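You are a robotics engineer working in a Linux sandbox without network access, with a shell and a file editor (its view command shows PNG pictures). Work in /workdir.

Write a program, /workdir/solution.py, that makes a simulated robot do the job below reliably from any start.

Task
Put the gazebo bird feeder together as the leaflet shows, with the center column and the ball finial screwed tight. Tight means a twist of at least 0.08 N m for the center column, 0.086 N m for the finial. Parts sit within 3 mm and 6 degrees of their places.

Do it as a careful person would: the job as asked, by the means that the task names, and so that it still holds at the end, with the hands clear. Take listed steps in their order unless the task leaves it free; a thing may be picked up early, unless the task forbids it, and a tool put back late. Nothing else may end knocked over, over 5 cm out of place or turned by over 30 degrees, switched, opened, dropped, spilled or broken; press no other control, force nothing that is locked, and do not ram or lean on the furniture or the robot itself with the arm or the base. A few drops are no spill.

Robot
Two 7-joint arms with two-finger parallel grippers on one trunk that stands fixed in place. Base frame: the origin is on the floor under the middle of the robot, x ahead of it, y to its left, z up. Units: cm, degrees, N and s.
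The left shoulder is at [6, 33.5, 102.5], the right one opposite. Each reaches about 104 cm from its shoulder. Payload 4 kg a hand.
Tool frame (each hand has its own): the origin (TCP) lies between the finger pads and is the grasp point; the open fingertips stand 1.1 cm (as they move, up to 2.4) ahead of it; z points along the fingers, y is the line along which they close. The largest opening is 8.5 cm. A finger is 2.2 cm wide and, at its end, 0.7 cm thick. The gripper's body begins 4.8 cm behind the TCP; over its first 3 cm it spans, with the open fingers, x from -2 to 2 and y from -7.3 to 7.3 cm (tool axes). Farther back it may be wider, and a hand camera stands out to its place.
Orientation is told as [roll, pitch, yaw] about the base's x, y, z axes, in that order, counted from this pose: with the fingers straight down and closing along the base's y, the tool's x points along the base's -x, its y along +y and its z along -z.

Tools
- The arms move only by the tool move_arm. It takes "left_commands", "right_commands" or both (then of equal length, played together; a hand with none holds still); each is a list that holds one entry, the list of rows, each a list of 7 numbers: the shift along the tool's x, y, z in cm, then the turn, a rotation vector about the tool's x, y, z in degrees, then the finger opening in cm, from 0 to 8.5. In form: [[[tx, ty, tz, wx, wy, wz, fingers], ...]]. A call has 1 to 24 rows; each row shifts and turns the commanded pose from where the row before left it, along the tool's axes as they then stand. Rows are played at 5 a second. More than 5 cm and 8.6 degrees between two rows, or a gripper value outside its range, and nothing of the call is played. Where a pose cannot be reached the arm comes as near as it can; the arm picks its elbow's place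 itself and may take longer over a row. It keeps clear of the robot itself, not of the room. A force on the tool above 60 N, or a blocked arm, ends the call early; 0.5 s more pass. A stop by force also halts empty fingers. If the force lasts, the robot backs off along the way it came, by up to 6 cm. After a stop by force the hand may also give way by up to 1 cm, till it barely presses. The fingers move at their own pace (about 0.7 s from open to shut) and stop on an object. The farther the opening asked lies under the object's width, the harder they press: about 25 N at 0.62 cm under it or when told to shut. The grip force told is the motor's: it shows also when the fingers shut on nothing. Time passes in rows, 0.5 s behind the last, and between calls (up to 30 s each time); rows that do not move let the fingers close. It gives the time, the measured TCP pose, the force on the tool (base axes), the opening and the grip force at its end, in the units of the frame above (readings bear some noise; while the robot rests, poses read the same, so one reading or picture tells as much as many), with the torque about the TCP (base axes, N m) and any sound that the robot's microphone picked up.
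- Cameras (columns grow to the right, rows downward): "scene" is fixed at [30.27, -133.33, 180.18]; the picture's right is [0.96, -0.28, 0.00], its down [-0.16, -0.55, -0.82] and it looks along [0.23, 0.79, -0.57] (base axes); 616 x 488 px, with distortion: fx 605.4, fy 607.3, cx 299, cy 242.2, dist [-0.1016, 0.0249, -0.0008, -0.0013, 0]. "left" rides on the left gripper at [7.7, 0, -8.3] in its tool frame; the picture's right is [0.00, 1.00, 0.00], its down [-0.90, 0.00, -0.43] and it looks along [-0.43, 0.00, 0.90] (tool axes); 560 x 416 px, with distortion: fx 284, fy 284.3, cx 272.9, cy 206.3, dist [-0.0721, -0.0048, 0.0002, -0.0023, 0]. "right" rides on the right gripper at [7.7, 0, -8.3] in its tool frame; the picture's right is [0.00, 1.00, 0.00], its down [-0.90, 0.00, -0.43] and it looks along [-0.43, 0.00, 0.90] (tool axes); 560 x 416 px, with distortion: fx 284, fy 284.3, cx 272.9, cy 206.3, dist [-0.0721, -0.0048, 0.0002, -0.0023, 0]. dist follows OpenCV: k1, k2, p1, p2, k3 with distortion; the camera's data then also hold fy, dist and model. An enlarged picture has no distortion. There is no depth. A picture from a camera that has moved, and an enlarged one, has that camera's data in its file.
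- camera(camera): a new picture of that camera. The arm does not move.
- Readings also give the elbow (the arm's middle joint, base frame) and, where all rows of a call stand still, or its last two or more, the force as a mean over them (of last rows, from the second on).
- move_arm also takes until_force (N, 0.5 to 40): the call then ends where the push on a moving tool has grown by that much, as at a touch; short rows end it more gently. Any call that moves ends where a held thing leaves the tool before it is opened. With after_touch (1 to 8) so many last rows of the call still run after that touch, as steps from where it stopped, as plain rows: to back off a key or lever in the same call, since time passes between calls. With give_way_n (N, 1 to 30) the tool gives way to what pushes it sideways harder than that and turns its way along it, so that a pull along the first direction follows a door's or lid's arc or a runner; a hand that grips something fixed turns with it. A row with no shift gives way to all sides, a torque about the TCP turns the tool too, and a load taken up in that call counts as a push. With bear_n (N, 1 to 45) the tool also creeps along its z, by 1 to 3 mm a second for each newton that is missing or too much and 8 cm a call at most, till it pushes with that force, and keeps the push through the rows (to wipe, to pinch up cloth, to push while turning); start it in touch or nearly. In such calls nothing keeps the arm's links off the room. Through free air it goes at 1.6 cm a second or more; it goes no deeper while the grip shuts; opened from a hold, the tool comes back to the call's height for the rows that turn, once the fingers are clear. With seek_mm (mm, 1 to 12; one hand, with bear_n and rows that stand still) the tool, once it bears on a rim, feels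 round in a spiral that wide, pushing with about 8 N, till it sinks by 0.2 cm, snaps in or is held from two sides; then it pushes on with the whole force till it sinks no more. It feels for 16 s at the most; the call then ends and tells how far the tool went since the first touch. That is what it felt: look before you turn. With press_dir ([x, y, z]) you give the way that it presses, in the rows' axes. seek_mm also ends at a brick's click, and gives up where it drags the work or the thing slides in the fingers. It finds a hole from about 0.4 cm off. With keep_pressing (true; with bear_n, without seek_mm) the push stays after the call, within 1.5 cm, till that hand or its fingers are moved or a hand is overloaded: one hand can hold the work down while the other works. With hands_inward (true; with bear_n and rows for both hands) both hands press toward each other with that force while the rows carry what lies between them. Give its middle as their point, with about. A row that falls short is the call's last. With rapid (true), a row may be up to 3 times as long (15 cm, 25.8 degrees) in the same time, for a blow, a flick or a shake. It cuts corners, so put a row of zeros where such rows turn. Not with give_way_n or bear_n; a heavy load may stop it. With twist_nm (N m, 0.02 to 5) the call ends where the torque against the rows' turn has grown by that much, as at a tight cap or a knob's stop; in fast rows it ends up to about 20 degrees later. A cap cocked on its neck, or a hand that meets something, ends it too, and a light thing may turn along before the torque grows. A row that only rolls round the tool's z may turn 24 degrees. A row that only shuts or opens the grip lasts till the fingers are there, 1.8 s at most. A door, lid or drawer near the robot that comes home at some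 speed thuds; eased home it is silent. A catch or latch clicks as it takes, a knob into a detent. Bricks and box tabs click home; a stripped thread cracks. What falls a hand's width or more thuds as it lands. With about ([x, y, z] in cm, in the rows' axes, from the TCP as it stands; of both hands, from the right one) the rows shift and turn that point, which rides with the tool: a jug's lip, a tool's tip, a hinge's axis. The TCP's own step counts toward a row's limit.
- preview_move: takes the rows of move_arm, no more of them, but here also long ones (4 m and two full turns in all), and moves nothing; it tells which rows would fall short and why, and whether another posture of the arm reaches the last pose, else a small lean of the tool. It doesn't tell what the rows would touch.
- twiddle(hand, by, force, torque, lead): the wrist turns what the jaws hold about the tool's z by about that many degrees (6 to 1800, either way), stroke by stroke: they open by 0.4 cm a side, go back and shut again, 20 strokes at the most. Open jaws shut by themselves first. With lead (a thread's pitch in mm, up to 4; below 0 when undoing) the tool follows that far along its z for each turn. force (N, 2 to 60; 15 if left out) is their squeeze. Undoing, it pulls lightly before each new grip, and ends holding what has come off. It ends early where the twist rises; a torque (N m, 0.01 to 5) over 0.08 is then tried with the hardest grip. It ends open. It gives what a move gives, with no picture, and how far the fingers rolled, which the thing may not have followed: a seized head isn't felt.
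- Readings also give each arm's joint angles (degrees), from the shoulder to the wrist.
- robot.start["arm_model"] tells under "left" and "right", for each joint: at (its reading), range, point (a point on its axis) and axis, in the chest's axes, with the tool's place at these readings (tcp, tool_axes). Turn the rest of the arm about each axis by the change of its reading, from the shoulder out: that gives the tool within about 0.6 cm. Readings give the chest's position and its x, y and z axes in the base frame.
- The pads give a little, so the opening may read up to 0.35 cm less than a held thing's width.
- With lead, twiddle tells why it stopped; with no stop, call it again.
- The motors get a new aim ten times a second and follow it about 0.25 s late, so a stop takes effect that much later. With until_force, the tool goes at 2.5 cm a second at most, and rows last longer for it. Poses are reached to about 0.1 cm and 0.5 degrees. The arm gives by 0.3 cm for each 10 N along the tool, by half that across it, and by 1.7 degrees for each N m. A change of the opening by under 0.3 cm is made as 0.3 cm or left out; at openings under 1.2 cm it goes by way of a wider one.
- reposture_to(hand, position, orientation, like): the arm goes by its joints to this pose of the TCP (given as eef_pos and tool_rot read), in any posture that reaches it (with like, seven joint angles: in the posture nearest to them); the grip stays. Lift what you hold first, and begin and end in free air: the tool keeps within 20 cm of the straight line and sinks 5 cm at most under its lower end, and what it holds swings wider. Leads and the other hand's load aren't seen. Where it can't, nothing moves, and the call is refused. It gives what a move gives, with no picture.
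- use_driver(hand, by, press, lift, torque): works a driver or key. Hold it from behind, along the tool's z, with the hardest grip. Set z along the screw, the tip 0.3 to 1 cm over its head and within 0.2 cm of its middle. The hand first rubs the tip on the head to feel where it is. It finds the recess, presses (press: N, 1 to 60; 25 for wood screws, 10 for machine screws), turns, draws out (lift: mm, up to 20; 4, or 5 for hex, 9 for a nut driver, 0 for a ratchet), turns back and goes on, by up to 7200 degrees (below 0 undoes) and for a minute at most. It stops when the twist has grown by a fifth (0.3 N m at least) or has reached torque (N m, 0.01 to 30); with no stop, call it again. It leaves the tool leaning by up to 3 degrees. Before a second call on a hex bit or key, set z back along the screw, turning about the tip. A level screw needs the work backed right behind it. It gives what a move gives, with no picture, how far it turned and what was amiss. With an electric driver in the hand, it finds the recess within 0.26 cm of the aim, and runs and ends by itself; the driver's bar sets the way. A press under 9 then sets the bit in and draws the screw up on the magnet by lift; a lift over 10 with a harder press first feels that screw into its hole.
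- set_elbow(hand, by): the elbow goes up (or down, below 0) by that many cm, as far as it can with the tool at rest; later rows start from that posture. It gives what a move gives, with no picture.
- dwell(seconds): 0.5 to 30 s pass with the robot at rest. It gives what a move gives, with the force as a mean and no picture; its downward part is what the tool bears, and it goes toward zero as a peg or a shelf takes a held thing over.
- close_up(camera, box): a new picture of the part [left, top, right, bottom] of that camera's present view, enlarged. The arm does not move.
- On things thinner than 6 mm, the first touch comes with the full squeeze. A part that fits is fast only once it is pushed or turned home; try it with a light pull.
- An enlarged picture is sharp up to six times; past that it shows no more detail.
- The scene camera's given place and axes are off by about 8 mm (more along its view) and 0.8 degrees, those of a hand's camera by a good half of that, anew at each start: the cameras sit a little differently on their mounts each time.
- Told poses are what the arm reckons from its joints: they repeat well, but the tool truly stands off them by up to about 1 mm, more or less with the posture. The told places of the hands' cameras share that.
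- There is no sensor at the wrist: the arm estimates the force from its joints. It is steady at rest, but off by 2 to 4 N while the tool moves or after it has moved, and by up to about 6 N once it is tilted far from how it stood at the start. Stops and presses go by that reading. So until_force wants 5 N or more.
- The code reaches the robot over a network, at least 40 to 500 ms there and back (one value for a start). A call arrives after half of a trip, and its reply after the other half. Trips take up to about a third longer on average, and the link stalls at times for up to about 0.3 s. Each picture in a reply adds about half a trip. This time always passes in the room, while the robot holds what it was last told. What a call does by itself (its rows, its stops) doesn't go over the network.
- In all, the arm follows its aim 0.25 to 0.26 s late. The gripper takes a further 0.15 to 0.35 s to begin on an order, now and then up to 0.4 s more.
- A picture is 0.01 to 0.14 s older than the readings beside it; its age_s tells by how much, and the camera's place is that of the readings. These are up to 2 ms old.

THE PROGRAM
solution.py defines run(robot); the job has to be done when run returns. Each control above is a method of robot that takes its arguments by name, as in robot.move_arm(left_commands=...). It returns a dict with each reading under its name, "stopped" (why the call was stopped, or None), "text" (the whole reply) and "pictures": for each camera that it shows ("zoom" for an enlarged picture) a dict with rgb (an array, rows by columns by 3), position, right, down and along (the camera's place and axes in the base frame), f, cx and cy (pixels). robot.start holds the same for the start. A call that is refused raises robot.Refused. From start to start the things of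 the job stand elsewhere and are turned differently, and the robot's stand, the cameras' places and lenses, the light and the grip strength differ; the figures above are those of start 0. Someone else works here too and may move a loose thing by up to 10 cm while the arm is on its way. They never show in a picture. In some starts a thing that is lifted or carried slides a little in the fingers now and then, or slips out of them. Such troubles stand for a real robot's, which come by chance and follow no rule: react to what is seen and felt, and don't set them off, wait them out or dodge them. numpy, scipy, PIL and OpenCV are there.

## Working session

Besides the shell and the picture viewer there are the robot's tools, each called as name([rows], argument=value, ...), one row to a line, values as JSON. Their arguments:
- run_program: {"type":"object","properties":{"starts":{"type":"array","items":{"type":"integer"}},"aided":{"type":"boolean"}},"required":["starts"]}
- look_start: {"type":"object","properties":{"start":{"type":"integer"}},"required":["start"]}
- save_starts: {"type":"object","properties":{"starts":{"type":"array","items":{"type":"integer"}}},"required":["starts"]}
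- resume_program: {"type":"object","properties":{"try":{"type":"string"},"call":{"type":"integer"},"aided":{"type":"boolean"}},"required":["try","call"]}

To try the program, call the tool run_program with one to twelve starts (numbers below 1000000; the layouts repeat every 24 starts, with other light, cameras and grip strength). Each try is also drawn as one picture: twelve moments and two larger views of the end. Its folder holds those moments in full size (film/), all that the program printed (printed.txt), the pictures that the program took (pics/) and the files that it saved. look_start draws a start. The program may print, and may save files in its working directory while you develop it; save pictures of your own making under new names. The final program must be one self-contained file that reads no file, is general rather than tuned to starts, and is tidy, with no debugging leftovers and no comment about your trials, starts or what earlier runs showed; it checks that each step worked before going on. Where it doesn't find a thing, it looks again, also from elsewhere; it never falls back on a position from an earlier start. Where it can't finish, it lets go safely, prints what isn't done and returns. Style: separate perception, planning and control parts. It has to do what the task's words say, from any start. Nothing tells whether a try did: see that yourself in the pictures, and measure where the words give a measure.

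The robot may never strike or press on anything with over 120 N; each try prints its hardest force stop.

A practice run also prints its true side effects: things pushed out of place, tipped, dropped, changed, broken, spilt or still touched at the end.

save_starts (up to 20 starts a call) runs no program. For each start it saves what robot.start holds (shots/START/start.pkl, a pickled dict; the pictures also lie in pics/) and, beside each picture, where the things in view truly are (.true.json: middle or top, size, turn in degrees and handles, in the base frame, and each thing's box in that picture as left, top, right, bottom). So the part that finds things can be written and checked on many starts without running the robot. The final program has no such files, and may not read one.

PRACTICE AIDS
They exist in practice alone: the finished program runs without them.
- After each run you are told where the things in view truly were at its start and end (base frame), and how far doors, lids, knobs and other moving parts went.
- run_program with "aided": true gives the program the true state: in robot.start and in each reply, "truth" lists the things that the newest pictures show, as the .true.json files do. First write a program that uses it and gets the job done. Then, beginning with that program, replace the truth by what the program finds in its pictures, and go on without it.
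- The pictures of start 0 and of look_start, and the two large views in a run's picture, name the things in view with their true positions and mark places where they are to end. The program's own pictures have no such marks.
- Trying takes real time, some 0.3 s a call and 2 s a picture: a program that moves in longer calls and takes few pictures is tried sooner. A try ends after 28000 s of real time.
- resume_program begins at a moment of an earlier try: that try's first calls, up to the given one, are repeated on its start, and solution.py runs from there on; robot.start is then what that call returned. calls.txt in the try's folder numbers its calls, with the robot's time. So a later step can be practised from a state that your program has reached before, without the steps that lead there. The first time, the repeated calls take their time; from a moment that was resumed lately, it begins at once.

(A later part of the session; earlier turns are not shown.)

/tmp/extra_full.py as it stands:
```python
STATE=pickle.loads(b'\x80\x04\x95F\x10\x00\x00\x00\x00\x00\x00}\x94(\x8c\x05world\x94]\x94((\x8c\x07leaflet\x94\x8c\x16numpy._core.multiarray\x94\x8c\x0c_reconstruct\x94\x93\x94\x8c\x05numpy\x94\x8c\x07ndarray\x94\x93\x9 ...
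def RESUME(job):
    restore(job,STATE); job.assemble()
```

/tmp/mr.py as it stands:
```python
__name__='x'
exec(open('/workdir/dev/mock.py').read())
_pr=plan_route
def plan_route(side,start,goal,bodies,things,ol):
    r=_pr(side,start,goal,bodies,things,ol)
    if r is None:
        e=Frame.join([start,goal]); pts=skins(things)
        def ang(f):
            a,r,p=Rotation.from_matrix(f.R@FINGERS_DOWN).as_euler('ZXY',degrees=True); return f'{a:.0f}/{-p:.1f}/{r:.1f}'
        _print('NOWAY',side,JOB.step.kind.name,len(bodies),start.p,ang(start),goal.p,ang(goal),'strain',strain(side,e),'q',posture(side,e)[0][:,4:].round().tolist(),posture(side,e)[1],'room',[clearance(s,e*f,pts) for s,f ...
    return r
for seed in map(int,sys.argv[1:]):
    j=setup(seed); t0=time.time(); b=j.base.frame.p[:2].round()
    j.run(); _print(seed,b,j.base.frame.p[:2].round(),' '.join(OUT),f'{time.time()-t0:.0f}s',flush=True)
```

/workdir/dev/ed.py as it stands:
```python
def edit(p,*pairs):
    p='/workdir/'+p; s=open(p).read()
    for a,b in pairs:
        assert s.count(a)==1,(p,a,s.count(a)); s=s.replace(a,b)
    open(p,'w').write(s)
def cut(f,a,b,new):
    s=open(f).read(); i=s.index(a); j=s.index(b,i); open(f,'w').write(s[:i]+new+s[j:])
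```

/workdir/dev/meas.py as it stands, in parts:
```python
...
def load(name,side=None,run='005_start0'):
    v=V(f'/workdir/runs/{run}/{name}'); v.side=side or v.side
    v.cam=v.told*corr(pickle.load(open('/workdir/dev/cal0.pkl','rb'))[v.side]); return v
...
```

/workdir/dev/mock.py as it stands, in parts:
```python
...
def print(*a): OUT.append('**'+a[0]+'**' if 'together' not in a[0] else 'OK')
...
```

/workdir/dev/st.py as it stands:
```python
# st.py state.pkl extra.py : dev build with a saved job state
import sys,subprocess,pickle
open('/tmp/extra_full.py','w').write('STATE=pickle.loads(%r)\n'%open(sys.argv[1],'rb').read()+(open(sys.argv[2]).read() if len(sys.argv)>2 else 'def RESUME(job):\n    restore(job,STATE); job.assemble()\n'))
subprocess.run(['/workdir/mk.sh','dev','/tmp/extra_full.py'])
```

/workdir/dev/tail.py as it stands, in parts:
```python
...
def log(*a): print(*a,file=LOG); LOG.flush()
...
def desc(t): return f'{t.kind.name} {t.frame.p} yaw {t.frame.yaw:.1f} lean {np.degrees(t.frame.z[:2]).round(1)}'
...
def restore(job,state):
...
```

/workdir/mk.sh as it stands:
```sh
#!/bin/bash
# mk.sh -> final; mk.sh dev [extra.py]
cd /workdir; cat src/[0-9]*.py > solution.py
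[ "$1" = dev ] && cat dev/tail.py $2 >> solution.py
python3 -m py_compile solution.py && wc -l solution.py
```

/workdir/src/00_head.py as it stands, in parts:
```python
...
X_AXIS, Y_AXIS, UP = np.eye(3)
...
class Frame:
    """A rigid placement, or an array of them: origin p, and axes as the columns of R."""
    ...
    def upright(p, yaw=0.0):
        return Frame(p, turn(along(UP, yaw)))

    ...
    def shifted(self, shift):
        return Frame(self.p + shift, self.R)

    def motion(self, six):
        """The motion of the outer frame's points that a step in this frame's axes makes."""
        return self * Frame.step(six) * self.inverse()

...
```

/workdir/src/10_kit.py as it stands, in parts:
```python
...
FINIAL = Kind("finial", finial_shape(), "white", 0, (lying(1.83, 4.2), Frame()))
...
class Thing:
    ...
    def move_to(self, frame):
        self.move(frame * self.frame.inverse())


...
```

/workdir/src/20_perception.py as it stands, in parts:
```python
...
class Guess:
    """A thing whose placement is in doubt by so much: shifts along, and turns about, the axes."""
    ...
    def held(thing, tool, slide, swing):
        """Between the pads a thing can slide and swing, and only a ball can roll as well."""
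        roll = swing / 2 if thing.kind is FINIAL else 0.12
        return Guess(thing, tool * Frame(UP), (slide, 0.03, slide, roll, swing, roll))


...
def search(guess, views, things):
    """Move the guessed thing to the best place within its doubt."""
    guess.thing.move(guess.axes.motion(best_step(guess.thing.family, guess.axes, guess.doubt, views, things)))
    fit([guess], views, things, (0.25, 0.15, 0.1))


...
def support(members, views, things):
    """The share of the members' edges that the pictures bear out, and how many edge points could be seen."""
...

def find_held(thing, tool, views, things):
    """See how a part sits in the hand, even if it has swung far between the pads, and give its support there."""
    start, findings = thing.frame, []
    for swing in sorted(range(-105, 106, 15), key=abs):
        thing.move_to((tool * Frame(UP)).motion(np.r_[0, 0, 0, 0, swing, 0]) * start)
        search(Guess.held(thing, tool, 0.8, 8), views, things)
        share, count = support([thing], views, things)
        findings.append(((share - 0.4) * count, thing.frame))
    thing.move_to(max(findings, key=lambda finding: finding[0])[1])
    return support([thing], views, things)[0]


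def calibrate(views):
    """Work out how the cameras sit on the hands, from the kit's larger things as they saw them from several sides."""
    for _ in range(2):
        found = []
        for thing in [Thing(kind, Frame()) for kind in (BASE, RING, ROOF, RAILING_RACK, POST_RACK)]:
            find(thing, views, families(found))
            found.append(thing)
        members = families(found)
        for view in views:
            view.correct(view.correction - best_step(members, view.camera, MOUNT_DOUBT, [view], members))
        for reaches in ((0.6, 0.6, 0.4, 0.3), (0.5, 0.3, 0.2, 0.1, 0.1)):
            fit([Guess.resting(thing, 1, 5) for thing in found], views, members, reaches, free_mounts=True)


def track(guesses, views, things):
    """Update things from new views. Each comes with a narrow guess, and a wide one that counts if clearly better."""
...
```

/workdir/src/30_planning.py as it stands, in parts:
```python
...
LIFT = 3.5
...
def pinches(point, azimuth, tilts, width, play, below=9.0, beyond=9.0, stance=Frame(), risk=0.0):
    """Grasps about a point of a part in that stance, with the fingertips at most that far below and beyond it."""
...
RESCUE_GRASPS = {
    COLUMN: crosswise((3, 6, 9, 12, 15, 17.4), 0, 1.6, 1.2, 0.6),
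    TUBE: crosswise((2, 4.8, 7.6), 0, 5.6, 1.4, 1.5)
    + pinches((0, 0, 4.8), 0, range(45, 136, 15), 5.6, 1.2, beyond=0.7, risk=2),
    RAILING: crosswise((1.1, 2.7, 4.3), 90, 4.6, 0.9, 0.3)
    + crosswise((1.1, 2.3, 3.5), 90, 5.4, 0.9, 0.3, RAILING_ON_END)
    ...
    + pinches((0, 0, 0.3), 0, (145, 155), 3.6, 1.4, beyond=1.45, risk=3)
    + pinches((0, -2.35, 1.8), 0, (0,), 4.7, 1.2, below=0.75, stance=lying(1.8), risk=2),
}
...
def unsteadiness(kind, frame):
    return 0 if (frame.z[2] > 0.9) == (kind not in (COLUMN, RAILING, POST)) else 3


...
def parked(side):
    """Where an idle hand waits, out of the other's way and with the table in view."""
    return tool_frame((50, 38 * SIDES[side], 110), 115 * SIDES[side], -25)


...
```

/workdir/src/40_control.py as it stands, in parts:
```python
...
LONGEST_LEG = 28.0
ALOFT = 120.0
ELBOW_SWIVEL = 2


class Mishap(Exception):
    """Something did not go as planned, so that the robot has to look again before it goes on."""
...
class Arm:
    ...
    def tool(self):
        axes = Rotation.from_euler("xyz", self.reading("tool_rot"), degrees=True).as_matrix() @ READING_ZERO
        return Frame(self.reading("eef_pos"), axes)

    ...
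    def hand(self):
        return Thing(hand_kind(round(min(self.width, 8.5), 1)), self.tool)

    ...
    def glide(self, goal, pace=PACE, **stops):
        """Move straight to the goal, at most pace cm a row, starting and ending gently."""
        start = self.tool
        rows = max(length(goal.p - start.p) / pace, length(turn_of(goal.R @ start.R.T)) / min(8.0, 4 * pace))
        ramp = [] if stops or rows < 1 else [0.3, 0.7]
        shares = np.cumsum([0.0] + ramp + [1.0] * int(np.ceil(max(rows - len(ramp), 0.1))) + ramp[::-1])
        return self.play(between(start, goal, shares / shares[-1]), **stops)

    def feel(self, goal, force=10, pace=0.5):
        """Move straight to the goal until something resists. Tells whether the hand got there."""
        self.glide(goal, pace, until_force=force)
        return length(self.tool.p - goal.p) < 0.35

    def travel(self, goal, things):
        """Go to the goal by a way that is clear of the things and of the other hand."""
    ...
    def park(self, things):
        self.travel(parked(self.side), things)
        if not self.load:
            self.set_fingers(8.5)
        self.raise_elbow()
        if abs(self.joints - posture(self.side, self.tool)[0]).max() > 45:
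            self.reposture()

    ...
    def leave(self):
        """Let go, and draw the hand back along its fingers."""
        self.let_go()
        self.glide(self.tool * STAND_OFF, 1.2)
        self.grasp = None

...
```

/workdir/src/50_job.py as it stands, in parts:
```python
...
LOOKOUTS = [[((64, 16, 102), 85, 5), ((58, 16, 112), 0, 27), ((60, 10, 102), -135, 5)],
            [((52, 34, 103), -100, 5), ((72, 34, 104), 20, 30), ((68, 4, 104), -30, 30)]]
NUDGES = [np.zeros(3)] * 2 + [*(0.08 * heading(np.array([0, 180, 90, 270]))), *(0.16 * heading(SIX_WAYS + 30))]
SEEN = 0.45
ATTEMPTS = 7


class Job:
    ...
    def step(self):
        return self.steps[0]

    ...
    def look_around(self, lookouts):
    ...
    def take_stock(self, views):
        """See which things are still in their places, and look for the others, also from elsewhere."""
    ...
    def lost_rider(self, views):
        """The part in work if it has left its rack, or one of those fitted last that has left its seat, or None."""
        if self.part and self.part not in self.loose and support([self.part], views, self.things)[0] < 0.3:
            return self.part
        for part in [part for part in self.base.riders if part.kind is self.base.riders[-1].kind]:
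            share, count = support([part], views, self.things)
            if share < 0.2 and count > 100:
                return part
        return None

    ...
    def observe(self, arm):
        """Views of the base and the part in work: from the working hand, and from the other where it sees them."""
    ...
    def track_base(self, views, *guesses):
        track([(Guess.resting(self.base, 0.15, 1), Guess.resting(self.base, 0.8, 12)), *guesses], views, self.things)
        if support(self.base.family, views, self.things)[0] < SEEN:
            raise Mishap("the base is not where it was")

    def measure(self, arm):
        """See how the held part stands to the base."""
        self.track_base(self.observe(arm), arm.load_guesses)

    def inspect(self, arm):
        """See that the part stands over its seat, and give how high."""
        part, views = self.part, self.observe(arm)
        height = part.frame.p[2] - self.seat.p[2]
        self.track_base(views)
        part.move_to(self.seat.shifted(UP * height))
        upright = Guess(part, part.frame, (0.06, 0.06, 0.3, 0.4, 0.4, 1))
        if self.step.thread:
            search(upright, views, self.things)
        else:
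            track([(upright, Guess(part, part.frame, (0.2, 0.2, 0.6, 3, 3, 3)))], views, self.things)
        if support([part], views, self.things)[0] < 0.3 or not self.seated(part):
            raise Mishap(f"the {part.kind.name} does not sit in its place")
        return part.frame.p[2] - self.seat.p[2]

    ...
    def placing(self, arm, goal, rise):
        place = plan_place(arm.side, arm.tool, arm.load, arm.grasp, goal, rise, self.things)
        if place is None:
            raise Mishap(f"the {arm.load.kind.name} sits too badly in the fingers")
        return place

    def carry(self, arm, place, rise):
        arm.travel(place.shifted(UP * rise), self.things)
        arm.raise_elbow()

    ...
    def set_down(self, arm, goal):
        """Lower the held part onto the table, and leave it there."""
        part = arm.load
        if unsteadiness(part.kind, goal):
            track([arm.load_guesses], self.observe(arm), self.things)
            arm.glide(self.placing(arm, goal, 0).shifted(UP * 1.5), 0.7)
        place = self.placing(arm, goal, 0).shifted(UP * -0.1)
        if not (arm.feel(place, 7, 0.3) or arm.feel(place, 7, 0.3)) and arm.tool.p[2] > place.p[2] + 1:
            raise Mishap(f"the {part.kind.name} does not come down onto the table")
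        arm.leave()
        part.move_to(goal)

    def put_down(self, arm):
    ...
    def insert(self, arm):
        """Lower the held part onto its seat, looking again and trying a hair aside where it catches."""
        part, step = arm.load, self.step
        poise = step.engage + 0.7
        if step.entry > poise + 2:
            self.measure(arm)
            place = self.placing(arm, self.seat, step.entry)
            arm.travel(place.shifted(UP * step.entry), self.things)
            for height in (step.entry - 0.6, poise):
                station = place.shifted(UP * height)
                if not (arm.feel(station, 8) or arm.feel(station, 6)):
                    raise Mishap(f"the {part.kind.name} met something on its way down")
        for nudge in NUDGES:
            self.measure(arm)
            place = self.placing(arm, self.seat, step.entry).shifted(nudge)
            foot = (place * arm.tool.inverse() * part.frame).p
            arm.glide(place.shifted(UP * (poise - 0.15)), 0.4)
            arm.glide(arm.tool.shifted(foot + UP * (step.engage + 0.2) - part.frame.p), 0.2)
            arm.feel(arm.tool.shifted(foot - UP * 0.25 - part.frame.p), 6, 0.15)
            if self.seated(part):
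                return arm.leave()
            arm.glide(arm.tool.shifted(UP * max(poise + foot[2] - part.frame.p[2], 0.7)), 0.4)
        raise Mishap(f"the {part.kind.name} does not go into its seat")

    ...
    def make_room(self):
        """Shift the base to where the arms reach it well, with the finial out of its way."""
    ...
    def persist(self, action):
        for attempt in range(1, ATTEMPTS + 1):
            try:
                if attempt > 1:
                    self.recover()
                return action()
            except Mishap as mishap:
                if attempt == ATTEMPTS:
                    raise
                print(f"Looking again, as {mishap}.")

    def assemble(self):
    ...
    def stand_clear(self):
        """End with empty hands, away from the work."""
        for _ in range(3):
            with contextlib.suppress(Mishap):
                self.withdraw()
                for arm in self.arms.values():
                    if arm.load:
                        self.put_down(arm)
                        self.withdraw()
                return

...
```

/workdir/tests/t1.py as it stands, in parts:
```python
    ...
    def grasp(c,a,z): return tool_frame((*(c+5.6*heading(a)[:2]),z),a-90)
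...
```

View /workdir/m1.png

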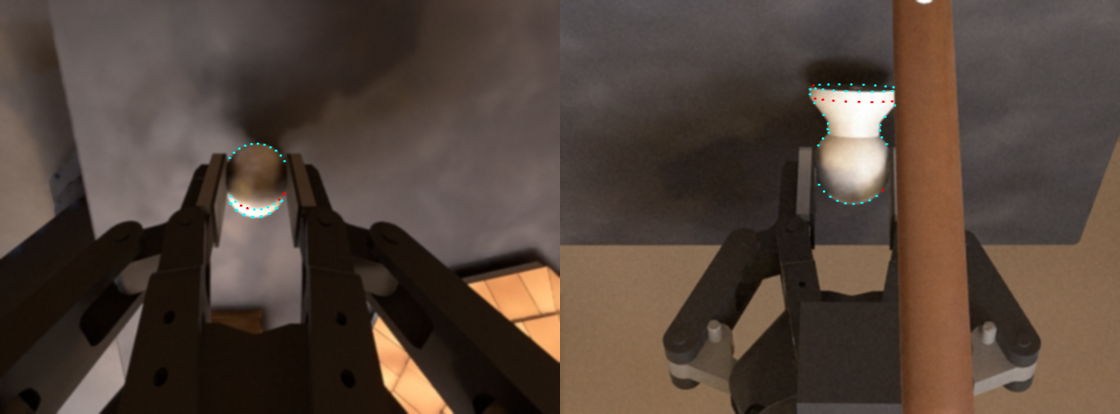

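```bash
cd /workdir; python3 - <<'E'
import sys; sys.path.insert(0,'dev')
from ed import *
cut('src/20_perception.py','def find_held(','def calibrate(','''def find_held(thing, tool, views, things):
    """The support for a part in the hand. Where that is weak, it is first looked for swung far between the pads."""
    expected, findings, fair = thing.frame, [(5, thing.frame)], 0.55
    for swing in range(-105, 106, 15) if support([thing], views, things)[0] < fair else ():
        thing.move_to((tool * Frame(UP)).motion(np.r_[0, 0, 0, 0, swing, 0]) * expected)
        search(Guess.held(thing, tool, 0.8, 8), views, things)
        share, count = support([thing], views, things)
        findings.append(((share - fair) * count, thing.frame))
    thing.move_to(max(findings, key=lambda finding: finding[0])[1])
    return support([thing], views, things)[0]


''')
edit('src/40_control.py',
('''        self.travel(parked(self.side), things)
        if not self.load:
''','''        """Go out of the other hand's way. A load waits well over the table."""
        self.travel(parked(self.side).shifted(INLAND if self.load else 0), things)
        if not self.load:
'''),
('ALOFT = 120.0\n','ALOFT = 120.0\nINLAND = (16.0, 0.0, -3.0)\n'))
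edit('src/50_job.py',
('SEEN = 0.45\nATTEMPTS = 7\n','SEEN, GLIMPSED = 0.45, 0.3\nATTEMPTS = 7\nTROUBLES = (Mishap, ValueError, LookupError)\n'),
('support([self.part], views, self.things)[0] < 0.3:','support([self.part], views, self.things)[0] < GLIMPSED:'),
('if support([part], views, self.things)[0] < 0.3 or','if support([part], views, self.things)[0] < GLIMPSED or'),
('''        self.track_base(self.observe(arm), arm.load_guesses)
''','''        views = self.observe(arm)
        self.track_base(views, arm.load_guesses)
        if find_held(arm.load, arm.tool, views, self.things) < GLIMPSED:
            raise Mishap(f"the {arm.load.kind.name} sits oddly in the fingers")
'''),
('''        part = arm.load
        if unsteadiness(part.kind, goal):
            track([arm.load_guesses], self.observe(arm), self.things)
            arm.glide(self.placing(arm, goal, 0).shifted(UP * 1.5), 0.7)
        place = self.placing(arm, goal, 0).shifted(UP * -0.1)
        if not (arm.feel(place, 7, 0.3) or arm.feel(place, 7, 0.3)) and arm.tool.p[2] > place.p[2] + 1:
            raise Mishap(f"the {part.kind.name} does not come down onto the table")
        arm.leave()
        part.move_to(goal)
''','''        part, known = arm.load, True
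        if part is not self.base:
            views = self.observe(arm)
            track([arm.load_guesses], views, self.things)
            known = find_held(part, arm.tool, views, self.things) > GLIMPSED
            self.carry(arm, self.placing(arm, goal, LIFT), LIFT)
        place = self.placing(arm, goal, 0).shifted(UP * -0.1)
        if not (arm.feel(place, 7, 0.3) or arm.feel(place, 7, 0.3)) and arm.tool.p[2] > place.p[2] + 1 and known:
            raise Mishap(f"the {part.kind.name} does not come down onto the table")
        arm.leave()
        part.move_to(goal)
        if not known:
            raise Mishap(f"the {part.kind.name} may have come down any way")
'''),
('''        if step.entry > poise + 2:
            self.measure(arm)
            place = self.placing(arm, self.seat, step.entry)
            arm.travel(place.shifted(UP * step.entry), self.things)
            for height in (step.entry - 0.6, poise):
                station = place.shifted(UP * height)
                if not (arm.feel(station, 8) or arm.feel(station, 6)):
                    raise Mishap(f"the {part.kind.name} met something on its way down")
''','''        self.measure(arm)
        place = self.placing(arm, self.seat, step.entry)
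        arm.travel(place.shifted(UP * step.entry), self.things)
        for height in (step.entry - 0.6, poise):
            station = place.shifted(UP * height)
            if not (arm.feel(station, 8) or arm.feel(station, 6)):
                raise Mishap(f"the {part.kind.name} met something on its way down")
'''),
('''            except Mishap as mishap:
                if attempt == ATTEMPTS:
                    raise
                print(f"Looking again, as {mishap}.")
''','''            except TROUBLES as trouble:
                if attempt == ATTEMPTS:
                    raise
                print(f"Looking again, as {trouble}.")
'''),
('with contextlib.suppress(Mishap):','with contextlib.suppress(*TROUBLES):'),
('''        except Mishap as mishap:
            print(f"Stopped, as {mishap}. Not done''','''        except TROUBLES as trouble:
            print(f"Stopped, as {trouble}. Not done'''))
E
sed -n 1,60p dev/mr.py; sed -n 1,80p dev/mock.py | cut -c1-200
```

```text
__name__='x'
exec(open('/workdir/dev/mock.py').read())
ST={}; _peril=peril; _Trip=Trip
def _pr(*a):
    t=_Trip(*a); r=t.plan(); t.strict or OUT.append('(LOOSE)'); return r if r is None else Frame.join(list(r))
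class Trip:
    def __init__(s,*a): s.a=a
    def plan(s): return plan_route(*s.a)
def plan_route(side,start,goal,hand,load,things,ol):
    t0=time.time(); r=_pr(side,start,goal,hand,load,things,ol)
    if r is None:
        e=Frame.join([start,goal]); pts=skins(things)
        def ang(f):
            a,r,p=Rotation.from_matrix(f.R@FINGERS_DOWN).as_euler('ZXY',degrees=True); return f'{a:.0f}/{-p:.1f}/{r:.1f}'
        _print('NOWAY',side,JOB.step.kind.name,bool(load),start.p,ang(start),goal.p,ang(goal),'strain',strain(side,e),'q',posture(side,e)[0][:,4:].round().tolist(),posture(side,e)[1],'room',clearance(hand,e,pts),arm_gap(side,e,ol))
    elif load:
        c=Frame.join([start,r]); w=Frame.join([between(a,b,int(effort(a,b))+1) for a,b in zip(c,c[1:])])*(start.inverse()*load.frame)
        ST.setdefault(load.kind.name+('' if goal.p[2]>90 or load.kind is not FINIAL else ' aside'),[]).append((len(w),_peril(load.kind.shape,w).mean(),_peril(load.kind.shape,w).sum(),headroom(load.kind.shape,w).mean(),w.p[:,0].mean(),len(r),time.time()-t0))
    return r
for seed in map(int,sys.argv[1:]):
    j=setup(seed); t0=time.time(); b=j.base.frame.p[:2].round(); far=[(t.kind.name,t.frame.p[:2].round()) for t in j.loose[:-1] if t.frame.p[0]>84]
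    j.run(); _print(seed,far,b,j.base.frame.p[:2].round(),' '.join(o for o in OUT if o[:3] not in ('rai','pos') or int(o[5:])>3),f'{time.time()-t0:.0f}s',flush=True)
for k,v in ST.items(): _print('%14s'%k,np.mean(v,0).round(1))
# kinematic mock of the whole job on random layouts: python3 dev/mock.py seed...
exec(open('/workdir/dev/common.py').read())
def layout(rng):
    dy=rng.uniform(-13,13); dx=rng.uniform(-2,3); W=[Thing(LEAFLET,Frame.upright((rng.uniform(88,98),dy+rng.uniform(-8,8),74),rng.uniform(-13,13)))]; far=rng.integers(8)
    for k,x,y,yaw in ((BASE,74,2,None),(RING,77,-33,None),(ROOF,78,35,None),(RAILING_RACK,57.5,-20,-90),(POST_RACK,57,23,-90),(TUBE,75,-15,None),(FINIAL,56,1,None)):
        for n in range(500):
            j=1+n/12
            f=Frame.upright((x+dx+rng.uniform(-5,5)*j*(0.6 if yaw else 1),y+dy+rng.uniform(-5,5)*j,74),rng.uniform(0,360) if yaw is None else yaw+rng.uniform(-22,22))*k.rests[0]
            if k is (RING,ROOF,FINIAL,TUBE,0,0,0,0)[far]: f=f.shifted(X_AXIS*(rng.uniform(82,97 if far<2 else 90)-f.p[0]))
            t=Thing(k,f)
            if t.skin[:,0].min()>49 and t.skin[:,0].max()<108 and (not W or clearance(k.shape,f[None],skins(families(W)))[0]>2.0): break
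        W.append(t)
    return W[1:]+W[:1]
def rd(side,f): return {side+'_eef_pos':f.p,side+'_tool_rot':Rotation.from_matrix(f.R@READING_ZERO).as_euler('xyz',degrees=True),side+'_elbow':limbs(side,f)[6],side+'_joint angles':posture(side,f)[0]}
class Robot:
    class Refused(Exception): pass
    def __init__(s):
        s.t={x:parked(x) for x in SIDES}; s.start={}; s.rows=0
        for x in SIDES: s.start.update(rd(x,s.t[x])); s.start[x+'_grip_width']=8.5
    def move_arm(s,**k):
        side='left' if 'left_commands' in k else 'right'; rows=np.array(k[side+'_commands'][0]); s.rows+=len(rows)+4
        assert length(rows[:,:3]).max()<5 and length(rows[:,3:6]).max()<8.6 and len(rows)<=24
        for r in rows:
            n=s.t[side]*Frame.step(r[:6])
            if posture(side,n)[1]>73.3: OUT.append('(stretch)'); break
            s.t[side]=n
        a=JOB.arms[side]; w=max(rows[-1,6],a.grasp.width if a.grasp else 0)
        return {**rd(side,s.t[side]),side+'_grip_width':w,'stopped':None}
    def reposture_to(s,**k): return {'stopped':None}
    def set_elbow(s,**k): return {'stopped':None}
Arm.look=lambda *a:None
track=search=fit=lambda *a,**k:None
support=confirm=lambda *a:(1,100)
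def wind(self,axis,hold,sweep,strokes):
    j=JOB; h=j.part.frame.p[2]-j.seat.p[2]
    j.base.move_to(Frame.upright(j.base.frame.p+np.r_[RNG.normal(0,.4,2),0],j.base.frame.yaw+RNG.uniform(-30,30))); j.part.move_to(j.seat)
    if OUT[-1][:2]!='sw': OUT.append(f'sw{sweep:.0f}')
    return 0
Arm.wind=wind
def wrapm(name,txt):
    f=getattr(Job,name)
    def g(self,*a): OUT.append(txt(self,*a)); return f(self,*a)
    setattr(Job,name,g)
wrapm('take',lambda s,t:f'{t.part.kind.name.split()[-1][:3]}-{t.side[0]}{t.cost:.0f}')
wrapm('make_room',lambda s:'[ROOM]' if len(s.steps)<17 else '')
wrapm('set_aside',lambda s,*a:'[aside]')
wrapm('put_down',lambda s,*a:'[PUTDOWN]')
_print=print
def print(*a): OUT.append('**'+a[0]+'**' if 'together' not in a[0] else 'OK')
def setup(seed):
    global JOB,OUT,RNG
    RNG=np.random.default_rng(seed); OUT=['']; JOB=j=Job(Robot()); j.loose=layout(RNG) if seed<1000 else sorted([unpack(x) for x in pickle.load(open('/workdir/dev/worlds.pkl','rb'))[seed%100]],key=lam
if __name__=='__main__':
  for seed in map(int,sys.argv[1:]):
    j=setup(seed); t0=time.time(); b=j.base.frame.p[:2].round()
    j.run(); _print(seed,b,j.base.frame.p[:2].round(),' '.join(OUT),f'{time.time()-t0:.0f}s',flush=True)
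```

```bash
cd /workdir; nproc; python3 - <<'E'
import sys; sys.path.insert(0,'dev')
from ed import *
edit('src/30_planning.py',("pinches((0, -2.35, 1.8), 0, (0,), 4.7","pinches((0, -2.35, 1.8), 0, (0, 7.5), 4.7"))
E
(timeout 550 python3 dev/mr.py 1022 & timeout 550 python3 dev/mr.py 1020 & timeout 550 python3 dev/mr.py 1023; wait) 2>&1 | cut -c1-400 | grep -v '^  '
```

```text
2
1020 [] [75.  4.] [66.  3.]   [aside] fin-l6 bas-l0 col-l0 sw90 tub-r1 rai-l5 rin-r1 roo-l1 fin-l2 sw90 OK 135s
 center column [39.   1.2 48.4  4.7 64.8  4.   3.5]
1023 [] [76. 12.] [64.  4.]   [aside] fin-r6 bas-l0 col-l0 sw90 tub-r1 rai-l4 rai-r4 rin-r1 roo-l1 fin-r1 sw90 OK 146s
 center column [42.   1.2 50.9  4.2 64.   4.   2.7]
1022 [('finial', array([88.,  4.]))] [66.  6.] [63.  4.]   [aside] fin-r10 bas-l0 col-l0 sw90 tub-r1 rai-r5 rai-l4 rin-r1 roo-l2 fin-r1 sw90 OK 194s
 center column [45.   1.1 49.2  4.6 67.3  4.   1.6]
```

```bash
cd /workdir; cat > dev/x_swung.py <<'E'
def RESUME(job):
    restore(job,STATE); l=job.arms['left']; fin=next(t for t in job.loose if t.kind is FINIAL)
    goal=Frame.upright((60,46.3,74),-180)*FINIAL.rests[0]
    fin.move_to(goal.shifted(UP*3.55)); job.part=fin; job.origin=fin.frame; job.strays.add(fin); l.load=fin; l.opening=2.2
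    l.grasp=RESCUE_GRASPS[FINIAL][6]; log(desc(fin),l.grasp.width,l.grasp.opening)
    todo=[lambda: job.set_down(l,goal)]
    def go():
        if todo: todo.pop()()
        job.make_room()
    job.persist(go)
    job.take_stock(job.look_around(LOOKOUTS[0]))
E
python3 dev/st.py runs/050_start20/s0036.pkl dev/x_swung.py
```

```text
2272 solution.py
```

resume_program(try="049_start20", call=52)

```text
start 20: the program ran to its end; ended at 252 s after 47 calls; force stops 0; side effects: none; picture: runs/052_start20/film.png
truly, at the start (base frame, cm): feeder base middle [75.1, 4.4, 75.3], turned -93.0 degrees; gazebo post middle [54.3, 28.9, 80.0], turned -86.0 degrees; gazebo post middle [54.5, 24.5, 80.0], turned -86.0 degrees; gazebo post middle [54.8, 20.1, 80.0], turned -86.0 degrees; shingle roof middle [76.9, 31.2, 78.7], turned -102.0 degrees; gazebo post middle [58.5, 29.2, 80.0], turned -86.0 degrees; gazebo post middle [58.7, 24.8, 80.0], turned -86.0 degrees; gazebo post middle [59.0, 20.4, 80.0], turned -86.0 degrees; eave ring middle [71.6, -41.1, 74.7], turned 57.0 degrees; seed tube middle [71.0, -14.6, 78.8], turned -75.0 degrees; gazebo railing middle [53.3, -11.0, 77.3], turned -85.0 degrees; gazebo railing middle [53.8, -17.1, 77.3], turned -85.0 degrees; gazebo railing middle [54.4, -23.3, 77.3], turned -85.0 degrees; gazebo railing middle [57.7, -10.6, 77.3], turned -85.0 degrees; gazebo railing middle [58.2, -16.7, 77.3], turned -85.0 degrees; gazebo railing middle [58.8, -22.9, 77.3], turned -85.0 degrees
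truly, at the end (base frame, cm): feeder base middle [64.8, 2.1, 75.3], turned -91.0 degrees; gazebo post middle [54.3, 28.9, 80.0], turned -86.0 degrees; gazebo post middle [54.5, 24.5, 80.0], turned -86.0 degrees; gazebo post middle [54.8, 20.1, 80.0], turned -86.0 degrees; shingle roof middle [76.9, 31.2, 78.7], turned -102.0 degrees; gazebo post middle [58.5, 29.2, 80.0], turned -86.0 degrees; gazebo post middle [58.7, 24.8, 80.0], turned -86.0 degrees; gazebo post middle [59.0, 20.4, 80.0], turned -86.0 degrees; eave ring middle [71.6, -41.1, 74.7], turned 57.0 degrees; seed tube middle [71.0, -14.6, 78.8], turned -75.0 degrees; gazebo railing middle [53.3, -11.0, 77.3], turned -85.0 degrees; gazebo railing middle [53.8, -17.1, 77.3], turned -85.0 degrees; gazebo railing middle [54.4, -23.3, 77.3], turned -85.0 degrees; gazebo railing middle [57.7, -10.6, 77.3], turned -85.0 degrees; gazebo railing middle [58.2, -16.7, 77.3], turned -85.0 degrees; gazebo railing middle [58.8, -22.9, 77.3], turned -85.0 degrees
```

```bash
cd /workdir; cat runs/052_start20/printed.txt; grep -v "confirm" runs/052_start20/log.txt | cut -c1-170 | head -24; grep "confirm finial" runs/052_start20/log.txt
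```

```text
finial [60.   46.3  79.38] yaw -180.0 lean [-0.  57.1] 3.2 4.6
1    look l 760.7
2    look r 1627.0
  track finial [59.94 46.28 78.59] yaw -179.9 lean [ 0.1 56.5] moved [-0.06 -0.02 -0.79] [-5.1 -1.1  0. ] sup ['0.43/44', '0.43/44'] 
3    l 7r [63.84 52.48 81.98] 90/-15.7/-0.1 F [2. 0. 3.] Tz -0.03 g 3.1 23 q [-27  58  -4  57 -12  72 -61] t 159.7  
4    l 6r [61.06 52.1  80.98] 90/-33.9/0.7 F [ 2. -2.  1.] Tz -0.2 g 3.1 22 q [-37  65 -10  52 -19  83 -53] t 161.4  
5    l 6r [59.94 51.24 80.22] 90/-51.6/0.2 F [ 3. -4.  2.] Tz -0.29 g 3.1 22 q [-43  76 -15  42 -26  96 -50] t 163.2  
6    l 13r [60.03 51.17 76.72] 90/-52.4/0.4 F [ 1. -2.  6.] Tz -0.15 g 3.1 23 q [-43  80 -15  39 -26  95 -49] t 166.3  
7    l 1r [60.02 51.17 76.61] 90/-52.4/0.4 F [ 2. -2.  3.] Tz -0.28 g 4.64 0 q [-43  80 -15  39 -26  95 -49] t 167.7  
8    l 8r [60.11 56.72 80.96] 90/-52.2/0.4 F [ 1. -3.  2.] Tz 0.03 g 4.64 0 q [-44  85 -14  19 -26 111 -55] t 169.9  
# make_room | call 8 real 16
# approach left base [75.08  4.41 73.98] yaw 27.1 lean [-0. -0.] pick 27/30.0/-0.0 place [61.38  6.52 77.62] 32/30.0/0.0 cost 0.0 | call 8 real 22
9    r 8r [ 56.72   1.17 102.71] -98/-31.4/-0.3 F [ 0. -2.  4.] Tz 0.04 g 8.53 0 q [  13   32  -12   76  -24   59 -111] t 178.8  
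10    r 8r [ 53.25 -18.47 106.44] -107/-28.1/-0.6 F [-1. -1.  3.] Tz -0.08 g 8.53 0 q [  -4   18   -7   88  -27   67 -100] t 180.9  
11    r 8r [ 49.95 -38.   109.93] -115/-25.1/-0.1 F [-1. -1.  2.] Tz -0.03 g 8.53 0 q [-22  15   3  84 -26  81 -86] t 183.1  
12    l 7r [59.23 45.59 92.83] 71/-26.5/-10.0 F [ 3. -3.  1.] Tz -0.13 g 6.84 0 q [-35  48 -16  65 -15  80 -42] t 185.9  
13    l 7r [ 58.43  34.53 104.7 ] 49/1.0/-11.2 F [ 2. -1.  1.] Tz 0.12 g 6.84 0 q [-16  25 -16  77   0  70 -47] t 187.8  
14    l 8r [63.44 20.84 94.04] 37/16.1/-6.7 F [ 1. -0.  1.] Tz 0.11 g 6.84 0 q [ 10  33 -11  84  21  50 -68] t 190.1  
15    l 8r [68.7   7.25 83.82] 27/29.7/0.0 F [-0. -0.  1.] Tz 0.2 g 6.84 0 q [ 34  52   1  72  36  46 -84] t 192.2  
16    look l 360.7
  track base [75.02  4.36 73.98] yaw 27.1 lean [-0. -0.] moved [-0.06 -0.05 -0.01] [-0. -0. -0.] sup ['0.98/365'] 
17    l 10r [70.67  8.22 79.76] 27/30.1/0.0 F [-0. -1. -0.] Tz 0.38 g 6.84 0 q [ 32  56   0  71  39  43 -86] t 195.2  
18    l 4r [71.34  8.63 78.1 ] 27/30.1/0.0 F [ 1. -2.  1.] Tz 0.4 g 6.84 0 q [ 32  58   1  70  39  41 -86] t 196.5  
19    l 2r [71.66  8.82 77.53] 27/30.1/0.0 F [ 1. -1.  3.] Tz 0.24 g 6.84 0 q [ 32  59   1  70  39  41 -86] t 197.5  
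  confirm finial [59.6  46.22 75.83] yaw 179.3 lean [ 0.7 57.1] 0.83/70 
```

```bash
cd /workdir; rm -rf /tmp/src_053; cp -r src /tmp/src_053; ./mk.sh dev; df -h /workdir | tail -1; du -sh runs
```

```text
2260 solution.py
/dev/vda        252G  5.8G   76G   8% /
4.3G	runs
```

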